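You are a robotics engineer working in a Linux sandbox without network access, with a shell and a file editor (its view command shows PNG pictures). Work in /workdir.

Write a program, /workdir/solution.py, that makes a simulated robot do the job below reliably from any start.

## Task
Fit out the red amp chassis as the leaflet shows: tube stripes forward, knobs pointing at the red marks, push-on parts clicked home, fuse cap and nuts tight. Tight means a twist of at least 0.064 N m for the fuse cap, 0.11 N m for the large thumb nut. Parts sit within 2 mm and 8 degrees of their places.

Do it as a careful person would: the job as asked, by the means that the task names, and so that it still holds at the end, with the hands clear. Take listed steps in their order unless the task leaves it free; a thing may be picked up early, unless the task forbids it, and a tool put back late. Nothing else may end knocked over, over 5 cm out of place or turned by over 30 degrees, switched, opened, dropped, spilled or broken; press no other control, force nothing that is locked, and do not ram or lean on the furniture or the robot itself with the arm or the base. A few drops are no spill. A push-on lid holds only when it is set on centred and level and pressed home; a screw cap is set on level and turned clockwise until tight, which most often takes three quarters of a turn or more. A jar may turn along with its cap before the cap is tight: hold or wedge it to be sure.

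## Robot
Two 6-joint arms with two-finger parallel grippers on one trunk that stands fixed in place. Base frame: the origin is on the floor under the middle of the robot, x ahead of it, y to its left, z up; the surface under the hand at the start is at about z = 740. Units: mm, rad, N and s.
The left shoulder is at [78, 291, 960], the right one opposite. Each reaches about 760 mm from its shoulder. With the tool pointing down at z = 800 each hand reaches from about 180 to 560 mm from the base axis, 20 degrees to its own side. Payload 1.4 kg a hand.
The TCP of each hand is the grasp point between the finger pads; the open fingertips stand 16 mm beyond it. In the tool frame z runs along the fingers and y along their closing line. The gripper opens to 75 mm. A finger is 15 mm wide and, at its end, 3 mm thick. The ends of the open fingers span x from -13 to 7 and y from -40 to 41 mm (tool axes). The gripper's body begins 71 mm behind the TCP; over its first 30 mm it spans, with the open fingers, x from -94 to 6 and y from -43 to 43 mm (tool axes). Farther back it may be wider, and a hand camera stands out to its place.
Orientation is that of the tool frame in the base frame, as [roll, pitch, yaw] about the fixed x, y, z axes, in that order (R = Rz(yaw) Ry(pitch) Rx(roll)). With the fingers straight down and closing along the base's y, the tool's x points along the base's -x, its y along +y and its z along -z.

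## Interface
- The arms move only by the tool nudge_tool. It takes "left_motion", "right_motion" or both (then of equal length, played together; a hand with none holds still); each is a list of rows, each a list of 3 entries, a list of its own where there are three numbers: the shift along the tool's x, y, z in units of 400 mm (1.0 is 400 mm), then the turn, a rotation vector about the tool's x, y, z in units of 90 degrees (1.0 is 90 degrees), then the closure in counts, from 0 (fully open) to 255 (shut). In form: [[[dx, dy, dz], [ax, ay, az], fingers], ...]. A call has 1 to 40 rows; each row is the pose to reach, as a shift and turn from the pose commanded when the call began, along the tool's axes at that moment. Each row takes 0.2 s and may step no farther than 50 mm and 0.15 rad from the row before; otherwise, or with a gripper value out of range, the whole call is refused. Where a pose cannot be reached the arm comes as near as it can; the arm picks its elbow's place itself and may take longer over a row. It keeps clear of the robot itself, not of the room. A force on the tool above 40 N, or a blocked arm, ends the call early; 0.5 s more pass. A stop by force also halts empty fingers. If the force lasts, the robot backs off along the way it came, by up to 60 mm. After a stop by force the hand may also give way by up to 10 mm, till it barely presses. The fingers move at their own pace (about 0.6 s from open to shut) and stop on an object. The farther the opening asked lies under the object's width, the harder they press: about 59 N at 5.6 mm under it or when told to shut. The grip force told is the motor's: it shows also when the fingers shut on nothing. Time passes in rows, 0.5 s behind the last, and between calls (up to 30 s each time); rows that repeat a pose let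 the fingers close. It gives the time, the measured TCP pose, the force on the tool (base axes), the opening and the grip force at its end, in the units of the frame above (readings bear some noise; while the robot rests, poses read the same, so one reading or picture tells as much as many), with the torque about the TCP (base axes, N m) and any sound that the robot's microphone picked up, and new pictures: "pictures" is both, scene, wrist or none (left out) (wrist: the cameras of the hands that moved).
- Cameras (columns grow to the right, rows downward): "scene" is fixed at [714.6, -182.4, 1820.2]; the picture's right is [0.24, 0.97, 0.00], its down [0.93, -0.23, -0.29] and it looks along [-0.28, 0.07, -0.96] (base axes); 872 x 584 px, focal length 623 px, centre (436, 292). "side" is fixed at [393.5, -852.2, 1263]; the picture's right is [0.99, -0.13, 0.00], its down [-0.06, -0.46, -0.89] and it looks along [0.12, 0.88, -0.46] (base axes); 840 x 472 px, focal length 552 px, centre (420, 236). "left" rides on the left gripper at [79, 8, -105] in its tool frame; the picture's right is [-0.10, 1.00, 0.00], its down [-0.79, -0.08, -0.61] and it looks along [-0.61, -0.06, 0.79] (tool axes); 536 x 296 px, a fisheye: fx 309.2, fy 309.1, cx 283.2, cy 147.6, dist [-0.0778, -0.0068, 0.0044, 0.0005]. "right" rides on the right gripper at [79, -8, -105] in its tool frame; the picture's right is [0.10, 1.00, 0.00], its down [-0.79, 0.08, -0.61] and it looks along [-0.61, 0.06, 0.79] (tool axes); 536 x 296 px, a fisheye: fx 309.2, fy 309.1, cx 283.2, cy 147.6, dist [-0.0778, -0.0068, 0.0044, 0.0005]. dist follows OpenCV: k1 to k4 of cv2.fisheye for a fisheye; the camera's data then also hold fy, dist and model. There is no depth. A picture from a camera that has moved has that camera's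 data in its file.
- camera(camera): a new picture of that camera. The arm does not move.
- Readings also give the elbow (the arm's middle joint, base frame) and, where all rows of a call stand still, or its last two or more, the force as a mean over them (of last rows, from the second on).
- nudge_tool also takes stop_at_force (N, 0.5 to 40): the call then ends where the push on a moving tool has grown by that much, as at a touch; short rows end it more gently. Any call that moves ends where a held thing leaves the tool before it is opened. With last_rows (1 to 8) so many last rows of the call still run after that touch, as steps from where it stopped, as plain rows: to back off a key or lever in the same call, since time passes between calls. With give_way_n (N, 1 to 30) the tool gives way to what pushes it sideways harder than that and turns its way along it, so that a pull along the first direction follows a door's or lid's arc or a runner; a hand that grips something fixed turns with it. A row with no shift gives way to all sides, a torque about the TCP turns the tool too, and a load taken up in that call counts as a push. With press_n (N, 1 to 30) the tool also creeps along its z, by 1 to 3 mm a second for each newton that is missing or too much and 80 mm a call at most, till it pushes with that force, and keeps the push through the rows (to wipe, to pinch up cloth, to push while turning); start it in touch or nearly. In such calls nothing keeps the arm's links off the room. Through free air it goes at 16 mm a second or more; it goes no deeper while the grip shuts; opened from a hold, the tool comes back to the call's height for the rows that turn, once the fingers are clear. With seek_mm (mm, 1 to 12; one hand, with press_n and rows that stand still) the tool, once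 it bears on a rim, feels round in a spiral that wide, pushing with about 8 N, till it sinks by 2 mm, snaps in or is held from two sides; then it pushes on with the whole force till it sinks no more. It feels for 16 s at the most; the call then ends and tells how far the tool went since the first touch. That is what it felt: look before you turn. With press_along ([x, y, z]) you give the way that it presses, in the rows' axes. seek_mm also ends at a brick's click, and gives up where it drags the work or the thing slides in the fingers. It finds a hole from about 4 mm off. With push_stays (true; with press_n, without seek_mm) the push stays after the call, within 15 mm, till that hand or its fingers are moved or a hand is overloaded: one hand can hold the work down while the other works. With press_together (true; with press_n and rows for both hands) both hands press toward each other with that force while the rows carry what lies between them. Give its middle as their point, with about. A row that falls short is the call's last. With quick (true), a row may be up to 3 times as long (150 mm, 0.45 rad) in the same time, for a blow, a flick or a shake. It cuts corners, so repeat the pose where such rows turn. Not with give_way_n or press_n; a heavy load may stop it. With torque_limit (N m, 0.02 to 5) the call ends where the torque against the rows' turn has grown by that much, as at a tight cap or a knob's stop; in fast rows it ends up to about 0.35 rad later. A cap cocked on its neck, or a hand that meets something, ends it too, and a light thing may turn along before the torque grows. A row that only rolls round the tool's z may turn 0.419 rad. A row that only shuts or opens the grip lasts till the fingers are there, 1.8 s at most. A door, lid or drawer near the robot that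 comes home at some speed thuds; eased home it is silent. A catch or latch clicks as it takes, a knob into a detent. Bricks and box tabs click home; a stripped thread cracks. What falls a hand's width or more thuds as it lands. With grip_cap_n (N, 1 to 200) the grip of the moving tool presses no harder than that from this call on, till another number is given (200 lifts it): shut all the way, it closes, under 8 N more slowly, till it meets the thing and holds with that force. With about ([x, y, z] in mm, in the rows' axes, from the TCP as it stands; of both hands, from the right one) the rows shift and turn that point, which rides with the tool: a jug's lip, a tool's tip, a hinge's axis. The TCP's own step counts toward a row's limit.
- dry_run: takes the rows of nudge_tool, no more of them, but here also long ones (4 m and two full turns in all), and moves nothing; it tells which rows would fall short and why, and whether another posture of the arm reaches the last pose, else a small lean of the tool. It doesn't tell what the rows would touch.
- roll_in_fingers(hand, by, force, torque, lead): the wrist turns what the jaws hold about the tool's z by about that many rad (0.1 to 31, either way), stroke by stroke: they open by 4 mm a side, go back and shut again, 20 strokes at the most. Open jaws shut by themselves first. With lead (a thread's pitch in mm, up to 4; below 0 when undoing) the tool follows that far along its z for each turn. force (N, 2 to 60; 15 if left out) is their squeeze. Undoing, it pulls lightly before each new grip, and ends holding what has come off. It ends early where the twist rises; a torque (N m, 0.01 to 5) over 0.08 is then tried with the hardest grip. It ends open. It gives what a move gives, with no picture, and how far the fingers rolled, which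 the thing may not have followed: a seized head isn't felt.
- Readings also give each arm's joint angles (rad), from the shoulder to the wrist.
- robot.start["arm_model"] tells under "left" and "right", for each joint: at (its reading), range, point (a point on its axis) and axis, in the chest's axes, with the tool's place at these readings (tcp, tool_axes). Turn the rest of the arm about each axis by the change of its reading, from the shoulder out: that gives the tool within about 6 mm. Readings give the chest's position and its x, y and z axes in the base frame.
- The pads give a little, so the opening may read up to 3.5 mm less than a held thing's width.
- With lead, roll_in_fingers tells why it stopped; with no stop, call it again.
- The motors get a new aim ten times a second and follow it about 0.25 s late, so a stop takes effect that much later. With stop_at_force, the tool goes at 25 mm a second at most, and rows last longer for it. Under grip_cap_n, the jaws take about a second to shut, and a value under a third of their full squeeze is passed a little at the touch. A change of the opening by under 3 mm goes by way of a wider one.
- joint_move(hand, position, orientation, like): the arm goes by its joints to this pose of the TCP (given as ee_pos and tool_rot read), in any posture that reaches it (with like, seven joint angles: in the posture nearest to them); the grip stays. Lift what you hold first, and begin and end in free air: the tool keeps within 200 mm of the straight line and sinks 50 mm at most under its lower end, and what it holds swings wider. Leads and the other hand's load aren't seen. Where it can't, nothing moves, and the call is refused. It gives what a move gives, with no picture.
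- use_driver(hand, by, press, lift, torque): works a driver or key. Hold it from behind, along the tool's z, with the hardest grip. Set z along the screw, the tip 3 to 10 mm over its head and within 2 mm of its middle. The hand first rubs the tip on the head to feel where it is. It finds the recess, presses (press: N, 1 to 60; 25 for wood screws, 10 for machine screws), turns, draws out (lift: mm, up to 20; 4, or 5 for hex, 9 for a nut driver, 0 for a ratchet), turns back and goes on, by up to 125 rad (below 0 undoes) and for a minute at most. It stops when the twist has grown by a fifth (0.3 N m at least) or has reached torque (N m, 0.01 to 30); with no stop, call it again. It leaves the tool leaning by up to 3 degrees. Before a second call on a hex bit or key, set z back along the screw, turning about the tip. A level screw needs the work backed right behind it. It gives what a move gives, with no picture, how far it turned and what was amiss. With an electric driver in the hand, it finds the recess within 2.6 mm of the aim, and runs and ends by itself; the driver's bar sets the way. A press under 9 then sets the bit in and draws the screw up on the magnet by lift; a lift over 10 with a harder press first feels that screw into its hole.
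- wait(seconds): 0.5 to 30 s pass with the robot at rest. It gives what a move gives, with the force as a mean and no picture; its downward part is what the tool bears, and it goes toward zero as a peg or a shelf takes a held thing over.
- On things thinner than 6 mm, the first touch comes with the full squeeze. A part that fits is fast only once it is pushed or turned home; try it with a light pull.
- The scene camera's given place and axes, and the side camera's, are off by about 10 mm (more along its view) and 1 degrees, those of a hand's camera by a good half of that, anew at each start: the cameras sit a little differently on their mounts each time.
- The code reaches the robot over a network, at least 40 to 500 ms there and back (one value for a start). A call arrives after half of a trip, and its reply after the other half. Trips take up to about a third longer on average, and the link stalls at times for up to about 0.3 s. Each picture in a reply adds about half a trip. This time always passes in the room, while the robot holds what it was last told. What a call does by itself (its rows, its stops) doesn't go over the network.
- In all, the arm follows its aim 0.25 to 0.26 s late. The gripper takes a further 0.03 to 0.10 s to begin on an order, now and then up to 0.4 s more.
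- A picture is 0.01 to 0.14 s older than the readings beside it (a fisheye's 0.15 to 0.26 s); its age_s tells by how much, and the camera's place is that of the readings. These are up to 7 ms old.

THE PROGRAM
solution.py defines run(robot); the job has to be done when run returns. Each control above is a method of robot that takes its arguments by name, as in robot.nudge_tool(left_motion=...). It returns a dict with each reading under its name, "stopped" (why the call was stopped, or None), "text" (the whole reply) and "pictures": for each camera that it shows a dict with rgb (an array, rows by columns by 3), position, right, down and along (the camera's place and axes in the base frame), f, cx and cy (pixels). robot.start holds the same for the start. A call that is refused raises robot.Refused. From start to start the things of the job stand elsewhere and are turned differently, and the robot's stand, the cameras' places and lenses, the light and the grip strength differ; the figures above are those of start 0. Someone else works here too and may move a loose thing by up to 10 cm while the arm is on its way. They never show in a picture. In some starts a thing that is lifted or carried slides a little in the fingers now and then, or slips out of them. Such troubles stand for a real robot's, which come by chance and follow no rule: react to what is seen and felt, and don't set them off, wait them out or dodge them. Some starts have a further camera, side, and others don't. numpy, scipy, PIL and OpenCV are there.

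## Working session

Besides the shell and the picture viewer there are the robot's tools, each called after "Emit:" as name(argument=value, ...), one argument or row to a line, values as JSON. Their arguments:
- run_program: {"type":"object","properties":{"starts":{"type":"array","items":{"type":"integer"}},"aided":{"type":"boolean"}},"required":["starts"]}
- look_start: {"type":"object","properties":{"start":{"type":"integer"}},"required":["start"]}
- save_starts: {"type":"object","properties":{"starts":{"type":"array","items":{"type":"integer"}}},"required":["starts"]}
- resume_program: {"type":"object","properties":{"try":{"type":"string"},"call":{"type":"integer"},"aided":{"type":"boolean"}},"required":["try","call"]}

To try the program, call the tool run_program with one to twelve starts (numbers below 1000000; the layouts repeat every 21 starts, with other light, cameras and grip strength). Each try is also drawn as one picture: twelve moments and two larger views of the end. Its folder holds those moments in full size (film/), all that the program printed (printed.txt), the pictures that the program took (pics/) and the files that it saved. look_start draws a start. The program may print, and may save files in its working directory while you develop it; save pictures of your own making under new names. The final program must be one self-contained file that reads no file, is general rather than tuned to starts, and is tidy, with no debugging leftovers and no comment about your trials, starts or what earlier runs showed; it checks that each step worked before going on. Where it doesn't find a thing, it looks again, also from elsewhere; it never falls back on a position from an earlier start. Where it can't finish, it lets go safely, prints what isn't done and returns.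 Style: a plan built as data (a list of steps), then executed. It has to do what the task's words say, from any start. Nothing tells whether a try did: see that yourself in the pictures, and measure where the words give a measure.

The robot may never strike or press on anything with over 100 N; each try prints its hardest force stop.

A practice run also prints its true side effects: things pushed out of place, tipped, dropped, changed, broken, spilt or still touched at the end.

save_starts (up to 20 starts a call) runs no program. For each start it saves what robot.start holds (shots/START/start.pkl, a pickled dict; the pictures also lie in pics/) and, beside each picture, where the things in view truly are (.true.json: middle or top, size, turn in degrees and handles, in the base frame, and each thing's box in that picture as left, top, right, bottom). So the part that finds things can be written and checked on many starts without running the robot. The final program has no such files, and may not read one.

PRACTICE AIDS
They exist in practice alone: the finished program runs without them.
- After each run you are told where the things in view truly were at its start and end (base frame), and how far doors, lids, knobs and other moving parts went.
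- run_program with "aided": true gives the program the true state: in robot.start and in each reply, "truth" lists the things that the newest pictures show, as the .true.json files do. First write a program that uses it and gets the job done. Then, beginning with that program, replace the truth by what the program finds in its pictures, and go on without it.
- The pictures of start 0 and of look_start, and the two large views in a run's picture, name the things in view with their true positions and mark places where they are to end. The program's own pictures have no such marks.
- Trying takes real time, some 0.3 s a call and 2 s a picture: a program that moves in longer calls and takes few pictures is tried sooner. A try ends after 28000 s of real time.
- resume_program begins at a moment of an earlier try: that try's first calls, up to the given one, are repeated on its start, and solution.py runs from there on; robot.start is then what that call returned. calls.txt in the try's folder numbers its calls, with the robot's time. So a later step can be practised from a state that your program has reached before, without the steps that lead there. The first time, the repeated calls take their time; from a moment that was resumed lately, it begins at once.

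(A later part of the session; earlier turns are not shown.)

```bash
cd /workdir; cat src/p7_finding.py
```

```text
# ---------------------------------------------------------------- finding the parts

COARSE, FINE = 0, 1
WOOD_OVER_BOARD = np.float32([.54, .39, .11])
TINT_BINS = np.array([(-1.8, .15, 22), (-1.5, .05, 52), (-.5, .07, 38)])
BENCH = (-256, 256), (-544, 544)
TILE, CELL = 32, 4
SCALE = 1.1


def tinted(tones):
    red, green, blue = np.moveaxis(tones, -1, 0)
    return np.stack([(red + green + blue) / 3, red - green, green - blue], -1)


def solid_corners(solid):
    x, y, z, half_x, half_y, radius, half_z = solid
    rim = radius * spokes(10)[:, :2] if radius else grid(np.linspace(-half_x, half_x, 4), np.linspace(-half_y, half_y, 4))
    return np.vstack([np.c_[rim, np.full(len(rim), way * half_z)] for way in (-1, 1)]) + (x, y, z)


def footprint(picture, bodies, margin=1, above=-np.inf):
    """The pixels that some bodies cover, or those of their solids that reach above a height."""
    mask = np.zeros(picture.rgb.shape[:2], np.uint8)
    for body in bodies:
        seen = inverse(picture.pose) @ body.pose
        for solid in body.shape.solids:
            if body.pose[Z, 3] + solid[2] + solid[6] < above:
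                continue
            corners = carry(seen, solid_corners(solid))
            corners = corners[corners[:, Z] > 10]
            if len(corners) > 2:
                cv2.fillConvexPoly(mask, cv2.convexHull(np.round(picture.project(corners)).astype(np.int32)), 1)
    return cv2.dilate(mask, np.ones((2 * margin + 1,) * 2, np.uint8)) > 0


class Scan:
    """For every pixel of a picture, how much it speaks for an edge in each of 8 directions and for each material."""

    def __init__(self, picture, world, known=(), focus=None):
        """Known parts and the fixtures do not count; with a focus, only where they stand before that place."""
        if focus is not None:
            picture = picture.shrunk(min(1, SCALE * length(focus - picture.pose[:3, 3]) / picture.focal))
        self.picture, self.bodies = picture, [world.board, world.chassis, *known]
        height, width = picture.rgb.shape[:2]
        rough = grid(np.arange(-1, height / 4 + 1), np.arange(-1, width / 4 + 1))[:, ::-1] * 4 + 1.5

        def enlarged(values):
            values = values.reshape(-1, int(np.ceil(width / 4)) + 2, values.shape[-1]).astype(np.float32)
            return cv2.resize(values, None, fx=4, fy=4)[4:height + 4, 4:width + 4]

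        floor = enlarged(picture.hits(rough, BOARD))
        board = on_board(floor)
        wood = ~board & (np.abs(floor[..., X]) < 250) & (np.abs(floor[..., Y]) < 600)
        visible = (picture.covered == 0) & ~footprint(picture, [world.board], 5, above=800)
        unknown = visible & ~footprint(picture, [world.chassis, *world.others, *known], 2)
        bare = unknown & ~footprint(picture, [world.board])
        tints = self.tints(board & bare, wood & bare)
        materials = self.material_layers(tints, [board & bare, wood & bare, ~board & (picture.covered == 0)], 2 - 2 * board - wood)
        if focus is not None:
            eye = picture.pose[:3, 3]
            points = eye + picture.rays(rough) * (length(focus - eye) - 10)
            unknown = visible & (enlarged(Solids([world.chassis, *world.others, *known]).block(points, eye)[:, None]) < .1)
            unknown &= ~footprint(picture, [part for part in known if Solids([part]).distance([focus]) < 40], 2)
        wooden = (tints[..., 1] > .22) & (tints[..., 2] > .3)
        unknown &= ~(footprint(picture, [world.board], 2) & (cv2.dilate(np.uint8(wooden), np.ones((3, 3))) > 0))
        leads = (tints[..., 1] > 1) | (tints[..., 1:] < -.2).all(-1)
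        unknown &= ~(wood & (cv2.dilate(np.uint8(leads), np.ones((5, 5))) > 0))
        layers = self.edge_layers(unknown) + materials
        disc = cv2.getStructuringElement(cv2.MORPH_ELLIPSE, (5, 5) if picture.fisheye else (3, 3))
        self.maps = np.zeros((2, len(layers), height, width), np.int8)
        for k, layer in enumerate(layers):
            for level, spreaded in ((COARSE, cv2.dilate(layer, disc) if k < 8 else layer), (FINE, layer)):
                chance = .12 + cv2.blur(spreaded, (21, 21)) if k < 8 else 0
                self.maps[level, k] = np.clip(spreaded - chance, -1, 1) * 100
        seam = cv2.morphologyEx(np.uint8(board | (floor[..., X] < TABLE_EDGE)), cv2.MORPH_GRADIENT, disc) > 0
        self.maps[:, :, seam] = np.minimum(self.maps[:, :, seam], 10)
        self.maps *= unknown

    def edge_layers(self, unknown):
        across, down = (cv2.Sobel(self.picture.sharp, -1, *order) / 8 for order in ((1, 0), (0, 1)))
        xx, yy, xy = (across * across).sum(-1), (down * down).sum(-1), (across * down).sum(-1)
        strength = np.sqrt(xx + yy)
        noise = np.percentile(strength[unknown], 30) if unknown.any() else 1
        ridge = (strength / (cv2.dilate(strength, np.ones((3, 3))) + .008 + noise)) ** 2
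        doubled = np.arctan2(-2 * xy, yy - xx)
        return [(ridge * np.maximum(np.cos(doubled - np.float32(k * np.pi / 4)), 0) ** 2).astype(np.float32) for k in range(8)]

    def tints(self, board, wood):
        floor = np.vstack([self.picture.sharp[board], self.picture.sharp[wood] - WOOD_OVER_BOARD, tone([COLOURS["board"]])])
        return tinted(self.picture.sharp - np.median(floor, 0))

    def material_layers(self, tints, samples, grounds):
        """How much likelier each pixel is for each material than for its ground: the board, the table or what lies beyond."""
        first, step, count = TINT_BINS.T
        shape = tuple(count.astype(int))
        bins = np.ravel_multi_index(np.moveaxis(((tints - first) / step).astype(int), -1, 0), shape, mode="clip")
        usual = np.array([gaussian_filter(np.bincount(bins[region], minlength=np.prod(shape)).reshape(shape) * 1., .8).ravel()
                          for region in samples])
        usual[1] += 300 * usual[2] / (usual[2].sum() + 1)
        usual = usual / (usual.sum(1, keepdims=True) + 1) + 1e-5
        centres, layers = (grid(*map(np.arange, shape)) + .5) * step + first, []

        def density(mean, deviation):
            return np.exp(-(((centres - mean) / deviation) ** 2).sum(-1) / 2) * np.prod(step / deviation) / 15.75

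        for name, (mean, deviation) in MATERIALS.items():
            means = mean + np.outer((0, 1, 1), tinted(WOOD_OVER_BOARD))[:, None] * MIRRORING.get(name, 0)
            likely = density(means, deviation)
            likely = .8 * likely + .2 * density(*HIGHLIGHT) if name in MIRRORING else likely
            layers.append((np.minimum(np.log(.35 + .65 * likely / usual), 2) / 2).astype(np.float32)[grounds, bins])
        light = self.picture.sharp.mean(-1)
        return layers + [np.minimum(2.6 * cv2.morphologyEx(light, cv2.MORPH_TOPHAT, np.ones((5, 5))) - .3, 1)]

    def explain(self, body):
        """Let the pixels of a body count no longer."""
        self.maps[:, :, footprint(self.picture, [body])] = 0
        self.bodies = [*self.bodies, body]

    def score(self, kind, poses, offsets, level):
        """The evidence for a kind of part at each pose, moved by each offset."""
        picture, count = self.picture, 56 + 90 * (kind is GUARD)
        middles = carry(poses, [kind.middle])
        local = carry(inverse(picture.pose), middles[:, 0])
        centres = picture.project(local)
        scores = np.zeros((len(poses), offsets.shape[-2]), np.float32)
        near = np.flatnonzero((np.abs(centres - picture.size / 2) < picture.size / 2 + 15).all(-1) & (local[:, Z] > 40)
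                              & ((length(local) < 520) | (not picture.fisheye)))
        if not len(near):
            return scores
        seen = (inverse(picture.pose) @ poses[near]).astype(np.float32)
        points, directions, sizes, materials = kind.features(inverse(seen)[:, :3, 3])
        scale = np.minimum(picture.focal / length(local[near]), 1.6)[:, None]
        weights = np.cumsum(sizes * np.where(materials == EDGE, scale / 4, scale ** 2 / 50) + 1e-6, 1)
        rows = np.arange(len(near))[:, None]
        chosen = np.searchsorted((weights / weights[:, -1:] + rows).ravel(), (np.arange(count) + .5) / count + rows) - rows * len(materials)
        points, directions, materials = carry(seen, points[rows, chosen]), directions[rows, chosen], materials[chosen]
        pixels = picture.project(points)
        ahead = picture.project(points + directions @ np.swapaxes(seen[:, :3, :3], 1, 2)) - pixels
        layers = np.where(materials == EDGE, np.round(np.arctan2(ahead[..., 1], ahead[..., 0]) * 8 / np.pi).astype(int) % 8,
                          8 + materials)
        _, height, width = self.maps[level].shape
        index = (layers * height * width + np.round(pixels).astype(int) @ (1, width)).astype(np.int32)
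        index[((pixels < 0) | (pixels > picture.size - 1)).any(-1)] = 2 ** 30
        moves = picture.pixels(middles[near] + np.broadcast_to(offsets, scores.shape + (3,))[near]) - centres[near, None]
        moves = (np.round(moves).astype(int) @ (1, width)).astype(np.int32)
        self.maps[level, -1, -1, -1] = 0
        values = self.maps[level].take(index[:, :, None] + moves[:, None], mode="clip")
        scores[near] = values.sum(1, dtype=np.int16) * weights[:, -1:] / (100 * count)
        return scores


def total_score(scans, kind, poses, offsets=np.zeros((1, 3)), level=FINE):
    offsets = np.broadcast_to(offsets, (len(poses),) + offsets.shape[-2:])
    return np.vstack([sum(scan.score(kind, poses[k:k + 400], offsets[k:k + 400], level) for scan in scans)
                      for k in range(0, len(poses), 400)])


def attitudes(kind, leaning):
    """The ways in which a part may stand or lie, or a small one lean, with its middle at the origin."""
    poses = [framed(axes, (0, 0, 0)) for axes in Rotation.random(400, 0).as_matrix() if leaning and kind.extent < 35 and abs(axes[Z, Z]) < .98]
    for tilt in {*kind.tilts, *kind.rolls}:
        if tilt % 180 == 0:
            headings, spins = [0], np.arange(0, 360, (5 if kind is GUARD else 20) if kind.block else 360)
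        else:
            headings, spins = np.arange(0, 360, 15 if kind.height > 50 else 30), kind.rolls.get(tilt, [0])
        poses += [turn(Z, angle * DEG) @ turn(Y, tilt * DEG) @ turn(Z, spin * DEG) for angle in headings for spin in spins]
    return np.array(poses) @ shift(*-kind.middle)


def bench_tiles(centre=None, radius=None):
    """The middles of the squares of the bench, or of those round a place."""
    tiles = grid(*(np.arange(low, high, TILE) + TILE / 2 for low, high in BENCH), [0])
    return tiles if centre is None else tiles[length(tiles[:, :2] - centre[:2]) < radius + TILE / 2]


def promise(scans, tiles):
    """For each material, how strongly the pictures agree on it somewhere over each square."""
    cells = tiles[:, None] + grid(*[np.arange(-14, 15, 4)] * 2, [8, 18, 30])
    cells[..., Z] += floor_under(cells)
    total = np.zeros((len(MATERIALS),) + cells.shape[:2], np.float32)
    for scan in scans:
        picture = scan.picture
        local = carry(inverse(picture.pose), cells)
        pixels = picture.project(local)
        seen = picture.shows(pixels) & (local[..., Z] > 40) & ((length(local) < 520) | (not picture.fisheye))
        columns, rows = np.round(pixels[seen]).astype(int).T
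        for k, layer in enumerate(scan.maps[FINE, 8:-1]):
            total[k, seen] += cv2.blur(layer.astype(np.float32), (5, 5) if picture.fisheye else (3, 3))[rows, columns]
    return total.max(-1)


def polish(scans, kind, poses, rng):
    """Better poses near the given ones, and their scores. Only long parts and toppled knobs may lean."""
    rows, tilts = np.arange(len(poses)), poses[:, Z, Z]
    level_ones = (np.abs(tilts) > .99) | (kind.height < 50 and kind is not KNOB)
    for level, swing, step in ((COARSE, 8, 2.5), (COARSE, 6, 1.5), (FINE, 4, 1.2), (FINE, 2.5, .8), (FINE, 1.5, .7)):
        turns = rng.normal(size=(len(poses), 12, 6)) * swing * DEG * (1, 1, 1, 0, 0, 0) * np.clip(60 / kind.extent, .3, 2)
        turns[:, 0] = turns[level_ones, :, :2] = 0
        middles = shift(*carry(poses, [kind.middle])[:, 0].T)[:, None]
        trials = put_down(kind, about(middles, twist(turns)) @ poses[:, None])
        offsets = grid(*[np.arange(-2, 3) * step] * 2, [0])
        scores = total_score(scans, kind, trials.reshape(-1, 4, 4), offsets, level).reshape(len(poses), 12, -1)
        scores = (scores - NEVER * (np.abs(trials[..., Z, Z] - tilts[:, None]) > .3)[..., None]).reshape(len(poses), -1)
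        trial, offset = np.divmod(scores.argmax(1), len(offsets))
        poses = shift(*offsets[offset].T) @ trials[rows, trial]
    return poses, scores.max(1)


def plausibility(kind, poses, bodies):
    """How much the evidence for each pose counts: less if it is toppled, and nothing inside something else."""
    middles, solids = carry(poses, [kind.middle])[:, 0], Solids(bodies)
    inside = np.minimum(solids.distance(middles - (0, 0, 4)), solids.distance(middles + (0, 0, 5))) < -1
    return np.where(upright(poses), 1, kind.toppled) * (in_holder(kind, poses) | ~inside)


def candidates(scans, kind, ways, tiles, seeds, rng, count):
    """The likeliest poses of a kind of part on some squares of the bench, and their scores."""
    tiles = tiles + np.outer(floor_under(tiles), (0, 0, 1))
    ways = shift(z=kind.holders[2] * (kind is GUARD) - carry(ways, kind.hull)[..., Z].min(1)) @ ways
    poses = (shift(*tiles.T)[:, None] @ ways).reshape(-1, 4, 4)
    offsets = np.zeros((len(tiles), 1, 3)) + grid(*[np.arange(-TILE / 2, TILE / 2, CELL) + CELL / 2] * 2, [0])
    offsets[..., Z] = floor_under(tiles[:, None] + offsets) - tiles[:, None, Z]
    offsets = np.repeat(offsets, len(ways), 0)
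    scores = total_score(scans, kind, poses, offsets, COARSE)
    poses = shift(*offsets[np.arange(len(poses)), scores.argmax(1)].T) @ poses
    scores, middles, chosen = scores.max(1) * plausibility(kind, poses, scans[0].bodies), carry(poses, [kind.middle])[:, 0], []
    for _ in range(count):
        best = scores.argmax()
        chosen.append(best)
        apart = length(middles - middles[best])
        alike = (poses[:, :3, Z] @ poses[best, :3, Z] > .7) & ((poses[:, :3, X] @ poses[best, :3, X] > .5) | (not kind.block))
        scores[(apart < kind.height / 4 + 10) & alike] = -NEVER
        scores[apart < 25] *= .85
    seeds = [*seeds, put_down(kind, shift(*middles[chosen[0]]))]
    return polish(scans, kind, np.array([*poses[chosen], *seeds]), rng)


def find_parts(scans, wanted, tiles, guesses, leaning):
    """Explain the pictures by the wanted kinds of part, the clearest first; places where parts were guessed go first."""
    wanted, found, rng = list(wanted), [], np.random.default_rng(0)

    def merit(kind, poses, scores):
        places = np.array([guess.middle for guess in guesses if guess.shape is kind] + [(0, 0, 0)])
        apart = length(carry(poses, [kind.middle]) - places).min(1)
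        return scores * plausibility(kind, poses, scans[0].bodies) * (1 + .4 * np.exp(-(apart / 9) ** 2))

    for lap in range(1, 5):
        pool, promises = {}, promise(scans, tiles)
        for kind in dict.fromkeys(wanted):
            order = np.argsort(-promises[kind.materials].max(0))[:int(6 + kind.extent // 15) * (1 + wanted.count(kind)) * lap]
            seeds = [guess.pose for guess in guesses if guess.shape is kind]
            seeds += [put_down(kind, shift(*place)) for place in kind.holders[0] if length(tiles[:, :2] - place).min() < TILE]
            pool[kind] = candidates(scans, kind, attitudes(kind, leaning or lap == 2), tiles[order], seeds, rng, 4 + 3 * wanted.count(kind))
        fresh = {kind: scores.copy() for kind, (_, scores) in pool.items()}
        before = len(found)
        while pool:
            merits = {kind: merit(kind, *pool[kind]) for kind in pool}
            kind = max(merits, key=lambda kind: merits[kind].max())
            best = merits[kind].argmax()
            pose, score = pool[kind][0][best], pool[kind][1][best]
            if min(score, 2 * merits[kind][best]) < .6 * kind.least or score < .5 * fresh[kind][best]:
                del pool[kind]
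                continue
            found.append(Part(kind, pose, None, score))
            wanted.remove(kind)
            for scan in scans:
                scan.explain(found[-1])
            pool = {kind: (poses, total_score(scans, kind, poses)[:, 0]) for kind, (poses, _) in pool.items() if kind in wanted}
        if not wanted or len(found) == before and (lap > 2 or len(tiles) < 20):
            break
    return found


def resting_spread(part, sway, slide, sink):
    """The covariance of a resting part's pose that may be off by sway degrees, by slide mm sideways and by sink mm in height."""
    lean = .2 if abs(part.pose[Z, Z]) > .999 or levelled(part.shape, part.pose) is not part.pose else .7 * sway
    return recast(spread((lean, lean, sway), (slide, slide, sink)), inverse(part.pose) @ shift(*part.middle))


def best_near(scans, kind, pose, cov):
    """The pose that the scans speak for most, given an expected one and its covariance, and its score."""
    rng, root = np.random.default_rng(0), np.linalg.cholesky(cov)
    draws = np.vstack([np.zeros(6), rng.normal(size=(700, 6))])
    for level, scatter in (COARSE, .5), (COARSE, .3), (FINE, .15), (FINE, 0):
        poses = pose @ twist(draws @ root.T)
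        scores = total_score(scans, kind, poses, level=level)[:, 0]
        order = np.argsort((draws ** 2).sum(1) * kind.least / 20 - scores)[:8]
        draws = np.vstack([draws[order], np.repeat(draws[order], 30, 0) + scatter * rng.normal(size=(240, 6))])
    return poses[order[0]], scores[order[0]]


def refine(part, pictures, world, cov):
    """Fit a part's pose to its edges, and read its marks."""
    part.cov, evidence = cov, 0
    for picture in map(copy.copy, pictures):
        picture.assume(picture.pose, picture.cov + spread(.05, .2))
        adjust(picture, [part], (4, 3, 2, 2), world.hidden)
    for picture in map(copy.copy, pictures if len(part.odds) > 1 else []):
        picture.assume(picture.pose, spread(.05, .7))
        adjust(picture, [Body(part.shape, part.pose, spread(1e-3, 1e-2))], (3, 2, 2))
        evidence = evidence + mark_evidence(part, picture, world)
    part.weigh(evidence)


def mark_places(part, eyes):
    """For each variant, points on a tube's stripe or round a shield's hole and beside them, and how well each eye would see them."""
    kind, poses = part.shape, part.pose @ part.shape.variants
    if kind.hole:
        points, normal = np.array([(kind.hole + out) * spokes(12) + (0, 0, kind.height) for out in (-1.8, 1.8, 5)]), poses[:, :3, Z]
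    else:
        low, high, radius = kind.stripe
        points = np.array([[(-radius * np.cos(angle), radius * np.sin(angle), z) for z in np.linspace(low + 2, high - 2, 12)]
                           for angle in np.array([0, -2.9, 2.9]) / radius])
        normal = -poses[:, :3, X]
    points = carry(poses[:, None], points)
    views = unit(eyes[..., None, :] - points[:, 0].mean(1))
    clarity = np.clip(((views * normal).sum(-1) - (.25 if kind.hole else .45)) / .3, 0, 1)
    return points, clarity * np.clip(views[..., Z] / .4, .3 if kind is PREAMP else 1, 1)


def mark_evidence(part, picture, world):
    """For each variant of a part's pose, the log odds that the picture gives it."""
    eye = picture.pose[:3, 3]
    points, clarity = mark_places(part, eye)
    pixels = picture.pixels(points)
    seen = picture.shows(pixels).all(1) & (clarity > 0)[:, None]
    seen[seen] = ~world.hidden(points[:, 0][seen], eye, part)
    mark, beside, other = np.moveaxis(sample(picture.sharp, pixels).mean(-1), 1, 0)
    contrast = np.abs(mark - beside) - np.abs(other - beside) if part.shape.hole else mark - np.maximum(beside, other)
    contrast = np.sort(np.where(seen, contrast, np.inf), 1)[np.arange(len(seen)), seen.sum(1) // (2 if part.shape.hole else 4)]
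    contrast = np.nan_to_num(contrast, posinf=0) / (.7 if part.shape in (POWER, RECTIFIER) else .2)
    lowest = -1.5 if part.shape.hole else -3
    return clarity * (seen.mean(1) > .4) * np.clip(lowest + (6 - lowest) * contrast, lowest, 6 + np.maximum(contrast, 0))
```

```bash
cd /workdir; cat src/p8_looking.py
```

```text
# ---------------------------------------------------------------- looking

# Views for the left arm, mirrored for the right: the place looked at, its distance, the hand's yaw and pitch.
CHASSIS_VIEWS = [((-50, 90, DECK), 320, 0, 10), ((-50, 60, DECK), 290, -70, 15), ((-50, 60, DECK), 270, -30, 30),
                 ((-40, 200, DECK), 300, 40, 10)]
VIEWS = grid((140, 170, 205, 245, 285, 330), np.arange(-150, 151, 15), np.arange(-30, 51, 10), (.12, .28))
PARK = np.array([1.3, -.1, 1.8, 1.3, 0, 0])
DRIFT = spread((0, 0, .02), (.06, .06, 0))
OVER_ALL_PARTS = BOARD + RECTIFIER.height + 15


def sight(cameras, points):
    """How well each hand camera's pose shows each point, beside the open fingers."""
    x, y, z = np.moveaxis(np.float32(carry(inverse(cameras), points)), -1, 0)
    across, down = np.abs(x) / np.maximum(z, 1), y / np.maximum(z, 1)
    behind_fingers = (across < .6) & (down > np.where(across > .15, -.14, .2))
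    return ((across < 1) & (np.abs(down) < .44) & ~behind_fingers) * np.minimum(270 ** 2 / (x * x + y * y + z * z), 1)


class Lookout:
    """Moves the cameras and keeps the world up to date."""

    def __init__(self, robot, kinds):
        self.robot, self.world, self.kinds = robot, World(), kinds
        self.arms = [Arm(robot, hand, self.world) for hand in SIDE]
        self.planner = Planner(self.world, self.arms)
        self.rng = np.random.default_rng(0)
        self.busy = None

    def go(self, arm, target, opening=None):
        """Take an arm to a pose or to joint angles by a clear way, after parking the other one. The fingers narrow first, or widen last."""
        if self.busy not in (None, arm):
            self.park()
        self.busy, arm.local = arm, np.eye(4)
        q = arm.solve(target) if target.ndim == 2 else target
        if arm.leeway(q) < -.01:
            raise Blocked("out of reach")
        if opening and opening < arm.opening - 1:
            arm.open_to(opening)
        path = self.planner.route(arm, q)
        arm.bias = np.zeros(6)
        arm.follow(path, 30 if arm.part else 40)
        if opening and opening > arm.opening + 1.5:
            arm.open_to(opening)

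    def park(self):
        if self.busy:
            self.go(self.busy, PARK * (self.busy.side, 1, 1, 1, 1, 1))
            self.busy = None

    def overview(self, first=False):
        """A picture of the scene camera, fitted to the board and the chassis."""
        world, picture = self.world, Picture(self.robot.camera(camera="scene")["pictures"]["scene"])
        if first:
            world.chassis.pose = shift(490)
            slide_roughly([picture], world.chassis, 220, 8, 8)
            board = Body(world.board.shape, world.chassis.pose, None)
            slide_roughly([picture], board, 120, 6, 5)
            self.scene_pose = inverse(board.pose) @ picture.told
            world.chassis.pose = inverse(board.pose) @ world.chassis.pose
        picture.assume(self.scene_pose, spread(1.5, 15))
        counts = adjust(picture, [world.chassis, world.board], (8, 6, 4, 3, 2, 2), world.hidden)
        if first and any(good < .3 * count for count, good in counts):
            raise Trouble("the chassis and its board are not clear in the picture")
        self.scene_pose = picture.pose
        return picture

    def begin(self):
        """Park both arms, find the bench and the easel, learn each arm's errors, and find the parts."""
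        world = self.world
        for arm in self.arms:
            arm.synchronise()
            arm.follow(np.linspace(arm.aim, PARK * (arm.side, 1, 1, 1, 1, 1), 30))
        pictures = [self.overview(first=True)]
        world.chassis.cov = world.chassis.cov + spread((0, 0, .4), (2, 2, 0))
        yaw = turn(Z, heading(pictures[0].pose @ inverse(pictures[0].told)))
        world.base = world.trunk.pose = shift(*(pictures[0].pose - yaw @ pictures[0].told)[:2, 3]) @ yaw
        for arm in self.arms:
            pictures += self.calibrate(arm)
            if arm is self.arms[0]:
                world.easel.pose = shift(230)
                slide_roughly([pictures[0], pictures[1], pictures[-1]], world.easel, 170, 26, 7)
                world.others = [world.easel]
            self.explore(arm, bench_tiles(), pictures)
        self.sort_out(pictures, bench_tiles())

    def calibrate(self, arm):
        """Pictures of the chassis from several sides, from which the arm learns its errors."""
        pictures = []
        for count, (place, distance, yaw, pitch) in enumerate(2 * CHASSIS_VIEWS):
            if count >= len(CHASSIS_VIEWS) and len(arm.sightings) >= 3:
                break
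            poses = self.viewpoints(arm, np.multiply(place, (1, arm.side, 1)))
            misfit = np.abs((VIEWS - (distance, yaw * arm.side + 20 * (count > 3), pitch, .12)) / (40, 25, 15, .1)).sum(1)
            self.go_to_best(arm, poses, np.where(self.usable(arm, poses, 25 if len(arm.sightings) > 2 else 60), -misfit, -NEVER))
            if arm.mount_found or arm.find_mount():
                pictures.append(self.look(arm))
        if len(arm.sightings) < 3:
            raise Lost(f"the {arm.hand} camera does not make out the chassis")
        return pictures

    def viewpoints(self, arm, place):
        """For each of VIEWS, the tool pose from which the camera sees a place, just clear of the fingers."""
        distance, yaw, pitch, lower = VIEWS.T
        spots = carry(arm.mount, distance[:, None] * unit(np.c_[0 * lower, -lower, 1 + 0 * lower]))
        return pointing(np.transpose(place), yaw * DEG, pitch * DEG) @ shift(*-spots.T)

    def usable(self, arm, poses, room=18):
        """Which poses are within reach and have room for the open hand."""
        usable = arm.leeway(arm.solve(arm.local @ poses)) > .04
        usable[usable] = self.world.solids().clearance(poses[usable], hand_balls(OPEN, OPEN), room + 1) > room
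        return usable

    def go_to_best(self, arm, poses, merit):
        """Go to the best of some poses to which there is a way, and open the hand."""
        merit = merit - np.abs(arm.solve(poses) - arm.aim).max(1) / 4
        for best in np.argsort(-merit)[:6]:
            try:
                if merit[best] > -NEVER / 2:
                    return self.go(arm, poses[best], OPEN)
            except Blocked:
                continue
        raise Blocked("no place to look from")

    def explore(self, arm, tiles, pictures, most=9):
        """Add pictures till they show the open squares of the bench on this arm's side from several sides."""
        cells = tiles + np.outer(floor_under(tiles) + 10, (0, 0, 1))
        solids = self.world.solids([self.world.floor, *(part for part in self.world.parts if not part.fitted)])
        cells = cells[(solids.distance(cells) > 0) & (cells[:, Y] * arm.side > -TILE)]
        if not len(cells):
            return
        poses = self.viewpoints(arm, self.rng.choice(cells, len(VIEWS)))
        fingers = carry(poses, hand_balls(OPEN, OPEN)[::6, :3])
        poses = self.rng.permutation(poses[self.usable(arm, poses, 25) & (fingers[..., Z].min(1) > OVER_ALL_PARTS)])[:300]

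        def shown(cameras):
            quality = sight(cameras, cells)
            for row, camera in zip(quality, cameras):
                row[row > 0] *= ~solids.block(cells[row > 0], camera[:3, 3])
            return quality, unit(np.float32(cameras[:, None, :3, 3] - cells))

        offers, directions = shown(poses @ arm.mount)
        fresh = [picture for picture in pictures if picture.fisheye]
        for count in range(most):
            for picture in fresh:
                [quality], [direction] = shown(picture.pose[None])
                offers *= 1 - quality * (.6 + .35 * np.exp(10 * ((directions * direction).sum(-1) - 1)))
            gains = offers.sum(1)
            if count and gains.max(initial=0) < min(4, .12 * len(cells)) or not len(gains):
                return
            self.go_to_best(arm, poses, gains * 4 / gains.max())
            fresh = [self.look(arm)]
            pictures += fresh

    def missing(self):
        kinds = [*self.kinds, DISH]
        for part in self.world.parts:
            kinds.remove(part.shape)
        return kinds

    def sort_out(self, pictures, tiles, leaning=False):
        """Find anew the loose parts on some squares of the bench, and any that are missing."""
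        world = self.world
        former = [part for part in world.parts if not part.fitted and length(tiles[:, :2] - part.middle[:2]).min() < TILE * .7]
        world.parts = [part for part in world.parts if part not in former]
        found = find_parts([Scan(picture, world, world.parts) for picture in pictures], self.missing(), tiles, former, leaning)
        self.take_in(found, former)

    def take_in(self, found, former):
        for part in found:
            for other in former:
                if other.shape is part.shape:
                    part.succeed(other)
        self.world.parts += found

    def search(self, centre=None):
        """Look over the bench again, all of it or round a place."""
        tiles, pictures = bench_tiles(centre, 125), []
        if self.busy:
            self.rise(self.busy, OVER_ALL_PARTS - self.busy.pose()[Z, 3])
        for arm in sorted(self.arms, key=lambda arm: arm is not self.busy):
            self.explore(arm, tiles, pictures)
        self.park()
        self.sort_out([*pictures, self.overview()], tiles, True)

    def rise(self, arm, height):
        """Take the hand straight up, as far as it can."""
        path = arm.line(arm.pose(), shift(z=max(height, 0)) @ arm.pose())
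        reached = np.cumprod(arm.leeway(path) > min(0, arm.leeway(path[0])) - .005).sum()
        if height > 0 and reached > 1:
            arm.follow(path[:reached], 12)

    def look(self, arm):
        """A picture from the hand's camera, whose pose is fitted to the board and the chassis."""
        world, picture = self.world, arm.picture()
        chassis, learning = world.chassis, len(arm.sightings) < 3
        if arm.part:
            arm.part.pose = picture.pose @ inverse(arm.mount) @ arm.held
        known = chassis.pose, chassis.cov + DRIFT

        def register(search):
            chassis.pose, chassis.cov = known
            picture.assume(picture.guess, picture.guess_cov)
            if search == "chassis":
                chassis.cov = spread((1e-3, 1e-3, 2), (5, 5, 1e-2))
                slide_roughly([picture], chassis, 110, 20, 3)
            elif search:
                aim_roughly(picture, [chassis, world.board], *search)
            counts = adjust(picture, [chassis, world.board], (8, 6, 4, 3, 2, 2)[not search:], world.hidden)
            count, good = np.sum(counts, 0)
            return good - .35 * count, counts, (picture.pose, picture.cov, chassis.pose, chassis.cov)

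        tries = [register((9, 6) if learning else None)]
        (count, good), (others, more) = tries[0][1]
        if good + more < .5 * (count + others) and not learning:
            tries.append(register((1.5, 1.5)))
            if count > 80 and max(counts[0][1] for _, counts, _ in tries) < .35 * count:
                tries.append(register("chassis"))
                tries = tries[:2 + (tries[2][1][0][1] > max(.55 * tries[2][1][0][0], 60))]
        merit, _, result = max(tries, key=lambda entry: entry[0])
        if merit > (30 if learning else 2):
            picture.pose, picture.cov, chassis.pose, chassis.cov = result
            arm.learn(picture)
        else:
            picture.assume(picture.guess, picture.guess_cov)
            chassis.pose, chassis.cov = known
        arm.anchor(picture)
        return picture

    def look_closely(self, arm, part, earlier):
        """A near picture of a part, from another side than the earlier ones and, if possible, facing its marks."""
        poses = self.viewpoints(arm, part.middle)
        eyes = (poses @ arm.mount)[:, :3, 3]
        views = unit(eyes - part.middle)
        merit = -VIEWS[:, 0] / 70 - np.maximum(part.shape.extent / 2 / VIEWS[:, 0] + VIEWS[:, 3] - .46, 0) * 15
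        merit += self.rng.normal(size=len(merit)) / 10 - ((np.arcsin(views[:, Z]) / DEG - 47) / 22) ** 2
        if earlier:
            cosines = views @ unit(np.array([picture.pose[:3, 3] for picture in earlier]) - part.middle).T
            merit += 3 * np.minimum(np.arccos(np.minimum(cosines.max(1), 1)), 1.05)
        if len(part.odds) > 1 and part.within(7) < .9:
            merit += 4 * mark_places(part, eyes)[1] @ part.chances
        best = np.flatnonzero(self.usable(arm, poses))
        best = best[np.argsort(-merit[best])][:150]
        solids, hull = self.world.solids([part]), carry(part.pose, part.shape.hull[::len(part.shape.hull) // 30 + 1])
        hull[:, Z] = np.maximum(hull[:, Z], floor_under(hull) + 2)
        self.go_to_best(arm, poses[best], merit[best] - [6 * solids.block(hull, eye).mean() for eye in eyes[best]])
        return self.look(arm)

    def inspect(self, part, pictures=(), strictness=1):
        """Measure a loose part from near by. Gives it as it was found, or nothing if it is not there."""
        world, kind, pictures, centre = self.world, part.shape, list(pictures), part.middle
        arm = min(self.arms, key=lambda arm: length(arm.root()[:3, 3] - centre) - 60 * (arm is self.busy))
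        near = [other for other in world.parts if length(other.middle - centre) < 45 and not other.fitted and other.shape is not DISH]
        for count in (2, 3):
            while len(pictures) < count:
                pictures.append(self.look_closely(arm, part, pictures))
            rest = [other for other in world.parts if other not in near]
            found = find_parts([Scan(picture, world, rest, centre) for picture in pictures], [other.shape for other in near],
                               bench_tiles(centre, 32), near, count > 2)
            same = min((other for other in found if other.shape is kind), key=lambda other: length(other.middle - centre), default=None)
            if same and same.score > 1.6 * kind.least and length(same.middle - centre) < 15:
                break
        world.parts = rest
        self.take_in([other for other in found if other.score > other.shape.least * strictness], near)
        if same not in world.parts:
            return None
        same.pose = levelled(kind, same.pose)
        refine(same, pictures, world, resting_spread(same, 3, 2, .8))
        for _ in range(2):
            if not same.known:
                pictures.append(self.look_closely(arm, same, pictures))
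                refine(same, pictures[-1:], world, same.cov)
        return same

    def find(self, kind, favourite=None, pictures=()):
        """A loose part of this kind, freshly measured: the favourite, or else the one that is easiest to take."""
        place = favourite and favourite.middle
        for attempt in range(6):
            parts = [part for part in self.world.parts if part.shape is kind and not part.fitted]
            if parts and (attempt or favourite in (None, *parts)):
                part = favourite if favourite in parts else min(parts, key=self.planner.effort)
                place, part = part.middle, self.inspect(part, pictures if part is favourite else (), .9 ** attempt)
                if part:
                    return part
            self.search(None if attempt in (2, 4) else place)
        raise Lost(f"cannot find a {kind.name}")
```

```bash
cd /workdir; cat src/p9_fitting.py
```

```text
# ---------------------------------------------------------------- handling and fitting

PATIENCE = 1500          # seconds for one step
GENTLE_SQUEEZE, STROKE_SQUEEZE = 15, 33
TIGHT = .18              # N m: well over what the cap and the nuts need
PROBES = 1.05 * np.sqrt(np.arange(26))[:, None] * turn(Z, np.arange(26) * 137.5 * DEG)[:, :2, X]


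class Fitter(Lookout):
    """Takes the parts and fits them."""

    def __init__(self, robot, plan):
        super().__init__(robot, [step.kind for step in plan])
        self.plan = plan

    def undone(self):
        return [step for step in self.plan if all(part.fitted is not step for part in self.world.parts)]

    def behind(self, step):
        """Whether the part of an earlier step has come loose."""
        return any(other in self.undone() for other in self.plan[:self.plan.index(step)])

    def seat(self, step):
        return self.world.chassis.pose @ shift(*step.place)

    def goal(self, step, part):
        """The part's seat or, while its marks are unknown, a stand on which they should face the robot."""
        if part.known:
            return Goal(self.seat(step), step.hover, bool(step.turns))
        arm = min(self.arms, key=lambda arm: length(arm.root()[:3, 3] - part.middle))
        spot = self.planner.free_spot([arm], part)
        return Goal(spot @ turn(Z, np.arctan2(*(spot - arm.root())[1::-1, 3])))

    def fit(self, step):
        """Do one step of the plan, through as many grips and tries as it takes, unless an earlier one comes undone."""
        part = next((part for part in self.world.parts if part.shape is step.kind and self.over_seat(step, part.pose)), None)
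        pictures, holder, tries, troubled, begun = [], None, 0, False, self.clock
        for _ in range(25):
            if self.clock > begun + PATIENCE:
                break
            try:
                if troubled:
                    holder, troubled = self.recover(holder, step), False
                if not holder:
                    if self.behind(step):
                        return
                    if not (part in self.world.parts and self.over_seat(step, part.pose)):
                        part = self.find(step.kind, part, pictures)
                    pictures, move = [], self.planner.plan_pick(part, self.goal(step, part))
                    holder, tries = move.arm, 2 * (move.target is None)
                    self.pick(part, move, step)
                move = self.planner.plan_carry(holder, self.goal(step, part), tries < 2 and not self.behind(step))
                if move.final and part.known:
                    tries += 1
                    self.hover(holder, move.target, step.hover)
                    target = self.insert(holder, step, move.target)
                    part.fitted = step
                    step.fasten(self, holder, step, target)
                    return self.check(holder, step, part)
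                self.hover(holder, move.target, 20)
                pictures, holder = [self.set_down(holder, move.target)], None
            except Trouble as trouble:
                print(f"{step.name}: {trouble}")
                troubled = True
                if part:
                    part.fitted = None
        raise Lost(f"the {step.name} does not go on")

    @property
    def clock(self):
        return max(arm.reading["time_s"] for arm in self.arms)

    def over_seat(self, step, pose):
        """Whether a part at this pose would rest on its seat."""
        off = (pose - self.seat(step))[:3, 3]
        return length(off[:2]) < 6 and -8 < off[Z] < step.rims[0][0] + 2

    def recover(self, arm, step):
        """Get clear after some trouble. Gives the arm if it still holds its part."""
        if not (arm and arm.part):
            return None
        part, pose = arm.part, arm.pose() @ arm.held
        if self.holds(arm):
            height = (pose - self.seat(step))[Z, 3]
            if self.lifts(arm, step.hover - height if height > -15 else 20):
                return arm
        part.pose, arm.part = pose, None
        if not self.over_seat(step, pose):
            self.world.parts.remove(part)
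        self.let_go(arm, part)
        return None

    # -- taking and putting down

    @staticmethod
    def holds(arm):
        return arm.opening > min(.55 * arm.width, arm.width - 4.5)

    def lifts(self, arm, height):
        """Take the held part up. Gives whether it came along."""
        self.rise(arm, height)
        if (arm.pose_at(arm.aim) - arm.pose())[Z, 3] < 12:
            return True
        arm.relax()
        return False

    def pick(self, part, move, step):
        arm, kind, seated = move.arm, part.shape, self.over_seat(step, part.pose)
        part.missed = [*part.missed, part.pose @ move.grasp]
        self.go(arm, self.planner.standoff(arm, part.pose @ move.grasp, move.width + move.room), move.width + move.room + 1)
        arm.settle(tolerance=3)
        picture, others = self.look(arm), [other for other in self.world.parts if other is not part]
        cov = resting_spread(part, 1.5, 1.2, .7)
        pose, score = best_near([Scan(picture, self.world, others, part.middle)], kind, part.pose, cov)
        if score < .15 * kind.least and len(part.missed) == 1:
            raise Trouble("it is no longer where it was")
        part.pose = pose
        refine(part, [picture], self.world, cov)
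        hand, arm.width = part.pose @ move.grasp, move.width
        arm.slide(hand)
        arm.settle(hand)
        arm.shut(kind.squeeze if upright(part.pose) or kind.extent > 35 else GENTLE_SQUEEZE)
        if self.holds(arm) and arm.opening < move.width + 3:
            arm.part, arm.held, arm.taken = part, squared(kind, inverse(arm.pose()) @ part.pose), part.pose
            arm.width = min(move.width, arm.opening + 2)
            part.doubt(2 if upright(part.pose) else 6)
            part.latched = seated
            lifted, part.latched = self.lifts(arm, step.hover if seated else 30), False
            if lifted:
                part.missed.pop()
                return
            arm.part = None
        self.let_go(arm, part)
        raise Trouble("it did not come up in the fingers")

    def hover(self, arm, target, height):
        """Bring the held part over a target, and look where the hand has got to."""
        self.go(arm, shift(z=height) @ target @ inverse(arm.held))
        if not self.holds(arm):
            raise Trouble("it has slipped out of the fingers")
        arm.settle(tolerance=3)
        self.look(arm)

    def set_down(self, arm, target):
        """Stand or lay the held part on the bench. Gives a picture of it there."""
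        part, hand = arm.part, target @ inverse(arm.held)
        arm.slide(shift(z=7) @ hand)
        arm.settle(shift(z=6) @ hand, 1)
        arm.slide(shift(z=-4) @ hand, speed=3)
        self.release(arm)
        part.pose, part.missed = put_down(part.shape, shift(*(part.pose - target)[:2, 3]) @ target), []
        part.doubt(2 if upright(target) else 10)
        return self.look(arm)

    def release(self, arm):
        arm.relax()
        part, arm.part.pose, arm.part = arm.part, arm.pose() @ arm.held, None
        self.let_go(arm, part)

    def let_go(self, arm, part):
        opening = self.planner.widest(arm, part, max(arm.width, arm.opening))
        arm.open_to(opening)
        arm.slide(self.planner.standoff(arm, arm.pose(), opening))

    # -- fitting

    def height(self, arm, step):
        """How far the held part's underside still is over its seat."""
        hull = step.kind.hull
        return carry(arm.pose() @ arm.held, hull[hull[:, Z] == 0])[:, Z].max() - step.place[Z]

    def insert(self, arm, step, target):
        """Lower the held part into its place, finding the way in at each rim. Gives the target as it was felt."""
        grasp, arm.clicked = inverse(arm.held), False
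        if not upright(arm.taken):
            arm.shut(step.kind.squeeze)
        arm.slide(shift(z=step.rims[0][0] + 4) @ target @ grasp)
        for _ in range(2):
            arm.settle(shift(z=step.rims[0][0] + 4) @ target @ grasp)
            self.look(arm)
            if length((arm.pose() @ arm.held - target)[:2, 3]) < .8:
                break
        for rim, sunk in step.rims:
            target = self.probe(arm, step, target, rim, sunk)
        return target

    def probe(self, arm, step, target, rim, sunk):
        """Dip the held part at places ever farther from its target, till it sinks past a rim."""
        grasp, rests = inverse(arm.held), []

        def dip(before, place):
            level = np.median(rests) if rests else rim
            bottom = min(level - 7, sunk - 3)
            stops = [(before, level + 3)] * 2 + [(place, height) for height in (level + 3, level + 3, level + .5, level - 3, bottom, bottom)]
            arm.send(arm.solve(np.array([shift(*xy, height) @ target @ grasp for xy, height in stops])))
            if self.behind(step):
                raise Trouble("a part that was fitted has come loose")
            return self.height(arm, step)

        arm.slide(shift(z=rim + 4) @ target @ grasp, speed=6)
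        for before, place in zip(np.vstack([PROBES[:1], PROBES]), PROBES):
            rests.append(dip(before, place))
            if arm.clicked or rests[-1] < sunk:
                return shift(*place) @ target
            if len(rests) >= 7 and np.ptp(rests) > (rim - sunk) / 2:
                deepest = PROBES[:len(rests)][np.array(rests) < min(rests) + np.ptp(rests) / 4].mean(0)
                dip(place, deepest)
                return shift(*deepest) @ target
        if step.kind.hole and rim > step.kind.middle[Z]:
            arm.part.odds = arm.part.odds - (3, 0)
        raise Trouble("it does not find its way in")

    def push_home(self, arm, step, target, forces=(4, 8, 14, 20, 25)):
        """Press ever harder till something clicks."""
        for force in forces:
            if not (arm.clicked or self.behind(step)):
                arm.press([arm.aim] * 2, target[:3, 3], force)
        arm.send(arm.aim)
        return arm.clicked and not self.behind(step)

    def click(self, arm, step, target):
        arm.slide(shift(z=-2) @ target @ inverse(arm.held), speed=3)
        if not self.push_home(arm, step, target):
            arm.part.doubt(25)
            raise Trouble("it does not click home")
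        self.release(arm)

    def click_from_above(self, arm, step, target):
        """For a part that the fingers may not take all the way: if need be, let go and press on its top."""
        part = arm.part
        self.push_home(arm, step, target, (4, 8))
        self.release(arm)
        tips = hand_balls(0, 0)[:, :3]
        hand = framed(arm.pose()[:3, :3], (0, 0, 0))
        lowest = carry(hand, tips[tips[:, Z] > 15])
        tip = np.average(lowest, 0, np.exp(-lowest[:, Z]))
        hand = shift(*target[:3, 3] - tip + (0, 0, step.kind.height)) @ hand
        if not arm.clicked:
            arm.shut(20)
            arm.slide(shift(z=20) @ hand, shift(z=8) @ hand)
            arm.settle(shift(z=7) @ hand)
            arm.slide(shift(z=-3) @ hand, speed=2)
            part.latched = self.push_home(arm, step, target)
            arm.slide(shift(z=30) @ hand)
        if not arm.clicked:
            raise Trouble("it does not click home")

    def leave(self, arm, step, target):
        """For a part that only rests in its place."""
        arm.slide(shift(z=max(step.rims[0][0] - 15, -3)) @ target @ inverse(arm.held), speed=3)
        if self.height(arm, step) > step.rims[0][1]:
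            raise Trouble("it does not go down into its place")
        self.release(arm)

    def screw(self, arm, step, target):
        """Start the part on its thread and turn it clockwise, stroke by stroke, till it stands up to the twist."""
        part, grasp, height = arm.part, inverse(arm.held), self.height(arm, step)
        first, last = self.planner.stroke(arm, target)

        def sweep(end, up=0):
            middle = (first + last) / 2
            start = middle + heading(turn(Z, -middle) @ inverse(target) @ arm.pose_at(arm.aim) @ inverse(grasp))
            angles = np.linspace(start, end, int(abs(end - start) / .125) + 2)
            return arm.solve(shift(z=height + up) @ target @ turn(Z, angles) @ grasp)

        for aside in np.diff(PROBES[::3], axis=0):
            arm.press(sweep(last), target[:3, 3], 3)
            arm.send(sweep(last))
            height = self.height(arm, step)
            arm.slide(shift(z=10) @ arm.pose_at(arm.aim), speed=3)
            if self.height(arm, step) < height + 4:
                break
            target = shift(*aside) @ target
            arm.send(sweep(first, 10))
            arm.slide(shift(z=-12) @ arm.pose_at(arm.aim), speed=3)
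        else:
            raise Trouble("the thread does not take")
        arm.send(sweep(last))
        arm.part, part.pose, stops = None, shift(z=height) @ target, 0
        strokes = step.turns * 2 * np.pi / (first - last)
        for count in range(1, int(2.5 * strokes) + 3):
            try:
                arm.open_to(arm.width + 9)
                arm.send(sweep(first))
                arm.shut(STROKE_SQUEEZE)
                height = max(height - .65 * (first - last) / (2 * np.pi), 0)
                arm.send(sweep(last), **{"torque_limit": TIGHT} if count > strokes else {})
                stops = 0
            except Tight:
                stops += 1
            except Trouble as trouble:
                print(f"{step.name}: {trouble}")
            if stops == 2:
                break
        arm.relax()
        self.let_go(arm, part)
        if stops < 2:
            part.fitted = None
            raise Lost(f"the {step.name} does not get tight")

    def check(self, arm, step, part):
        """Look whether the part sits in its place and faces the right way."""
        kind, seat, world = step.kind, self.seat(step), self.world
        if kind.keyed:
            part.pose, part.odds, pictures = seat, np.zeros(len(part.odds)), [self.look(arm)]
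            part.odds[np.r_[-4:5] % len(part.odds)] = 1.5
            cov = recast(spread((.4, .2, .4), (1, 1, 2.5)) + spread((2.5, 0, 0) if kind is GUARD else (0, 0, 8 * (kind is KNOB)), 0),
                         shift(*kind.middle))
            for count in (2, 3, 4):
                pictures.append(self.look_closely(arm, part, pictures))
                others = [other for other in world.parts if other is not part]
                scans = [Scan(picture, world, others, part.middle) for picture in pictures]
                part.pose, score = best_near(scans, kind, part.pose, cov)
                refine(part, pictures[-1 - (count == 2):], world, cov)
                off = inverse(seat) @ part.pose
                turned = abs(wrapped(heading(off) * 2) / 2 if kind is GUARD else heading(off))
                seated = carry(off, kind.hull[kind.hull[:, Z] == 0])[:, Z].max() < 4.5
                if part.within(5) > .8 and turned < 4 * DEG and seated:
                    break
            if not (part.known and turned < 5.5 * DEG and seated):
                raise Trouble("it does not sit as the leaflet shows")
        part.pose = seat

    def finish(self):
        """Put down whatever is held and take the hands away."""
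        for arm in self.arms:
            if arm.part and self.holds(arm):
                target = self.planner.plan_carry(arm, Goal(self.planner.free_spot([arm], arm.part)), False).target
                self.go(arm, shift(z=20) @ target @ inverse(arm.held))
                self.set_down(arm, target)
        self.park()


# ---------------------------------------------------------------- the plan

@dataclass(eq=False)
class Step:
    name: str
    kind: Kind
    place: tuple          # of the part's origin on the chassis
    hover: float          # from how far over that place it is lowered
    rims: list            # the heights at which it has to find its way in, each with the one under which it is in
    fasten: object
    turns: float = 0      # that its thread takes


PLAN = [
    Step("first preamp tube", PREAMP, (TUBE_ROW, NOVALS[1], 810.3), 23, [(9, 3.8)], Fitter.click),
    Step("second preamp tube", PREAMP, (TUBE_ROW, NOVALS[0], 810.3), 23, [(9, 3.8)], Fitter.click),
    Step("first shield", SHIELD, (TUBE_ROW, NOVALS[1], DECK), 74, [(55, 47), (11.7, 4)], Fitter.click),
    Step("second shield", SHIELD, (TUBE_ROW, NOVALS[0], DECK), 74, [(55, 47), (11.7, 4)], Fitter.click),
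    Step("rectifier", RECTIFIER, (TUBE_ROW, OCTALS[2], 806.5), 29, [(15.5, 8.4)], Fitter.click),
    Step("first power tube", POWER, (TUBE_ROW, OCTALS[0], 806.5), 29, [(15.5, 8.4)], Fitter.click),
    Step("second power tube", POWER, (TUBE_ROW, OCTALS[1], 806.5), 29, [(15.5, 8.4)], Fitter.click),
    Step("first knob", KNOB, (PANEL_ROW, SHAFTS[2], 807), 26, [(13, 5.5)], Fitter.click),
    Step("second knob", KNOB, (PANEL_ROW, SHAFTS[1], 807), 26, [(13, 5.5)], Fitter.click),
    Step("third knob", KNOB, (PANEL_ROW, SHAFTS[0], 807), 26, [(13, 5.5)], Fitter.click),
    Step("fuse", FUSE, (PANEL_ROW, FUSE_HOLDER, 805), 32, [(19, 14)], Fitter.leave),
    Step("pilot jewel", JEWEL, (PANEL_ROW, LAMP, 807.5), 20, [(7, 3)], Fitter.click_from_above),
    Step("fuse cap", CAP, (PANEL_ROW, FUSE_HOLDER, 818), 31, [(6, 4)], Fitter.screw, 3),
    Step("guard", GUARD, (TUBE_ROW, np.mean(POSTS), 914.5), 25, [(9.5, 5)], Fitter.leave),
    Step("first thumb nut", NUT, (TUBE_ROW, POSTS[0], 925.5), 21, [(7.5, 6)], Fitter.screw, 6.2),
    Step("second thumb nut", NUT, (TUBE_ROW, POSTS[1], 925.5), 21, [(7.5, 6)], Fitter.screw, 6.2),
]


def run(robot):
    fitter = Fitter(robot, PLAN)
    try:
        fitter.begin()
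        for _ in range(2 * len(PLAN)):
            for step in fitter.undone()[:1]:
                fitter.fit(step)
    except (Lost, Trouble, robot.Refused) as reason:
        print(f"Stopped: {reason}.")
    try:
        fitter.finish()
    except (Trouble, robot.Refused) as reason:
        print(f"Could not clear the hands: {reason}.")
    print("Not done:", ", ".join(step.name for step in fitter.undone()) or "nothing")
```

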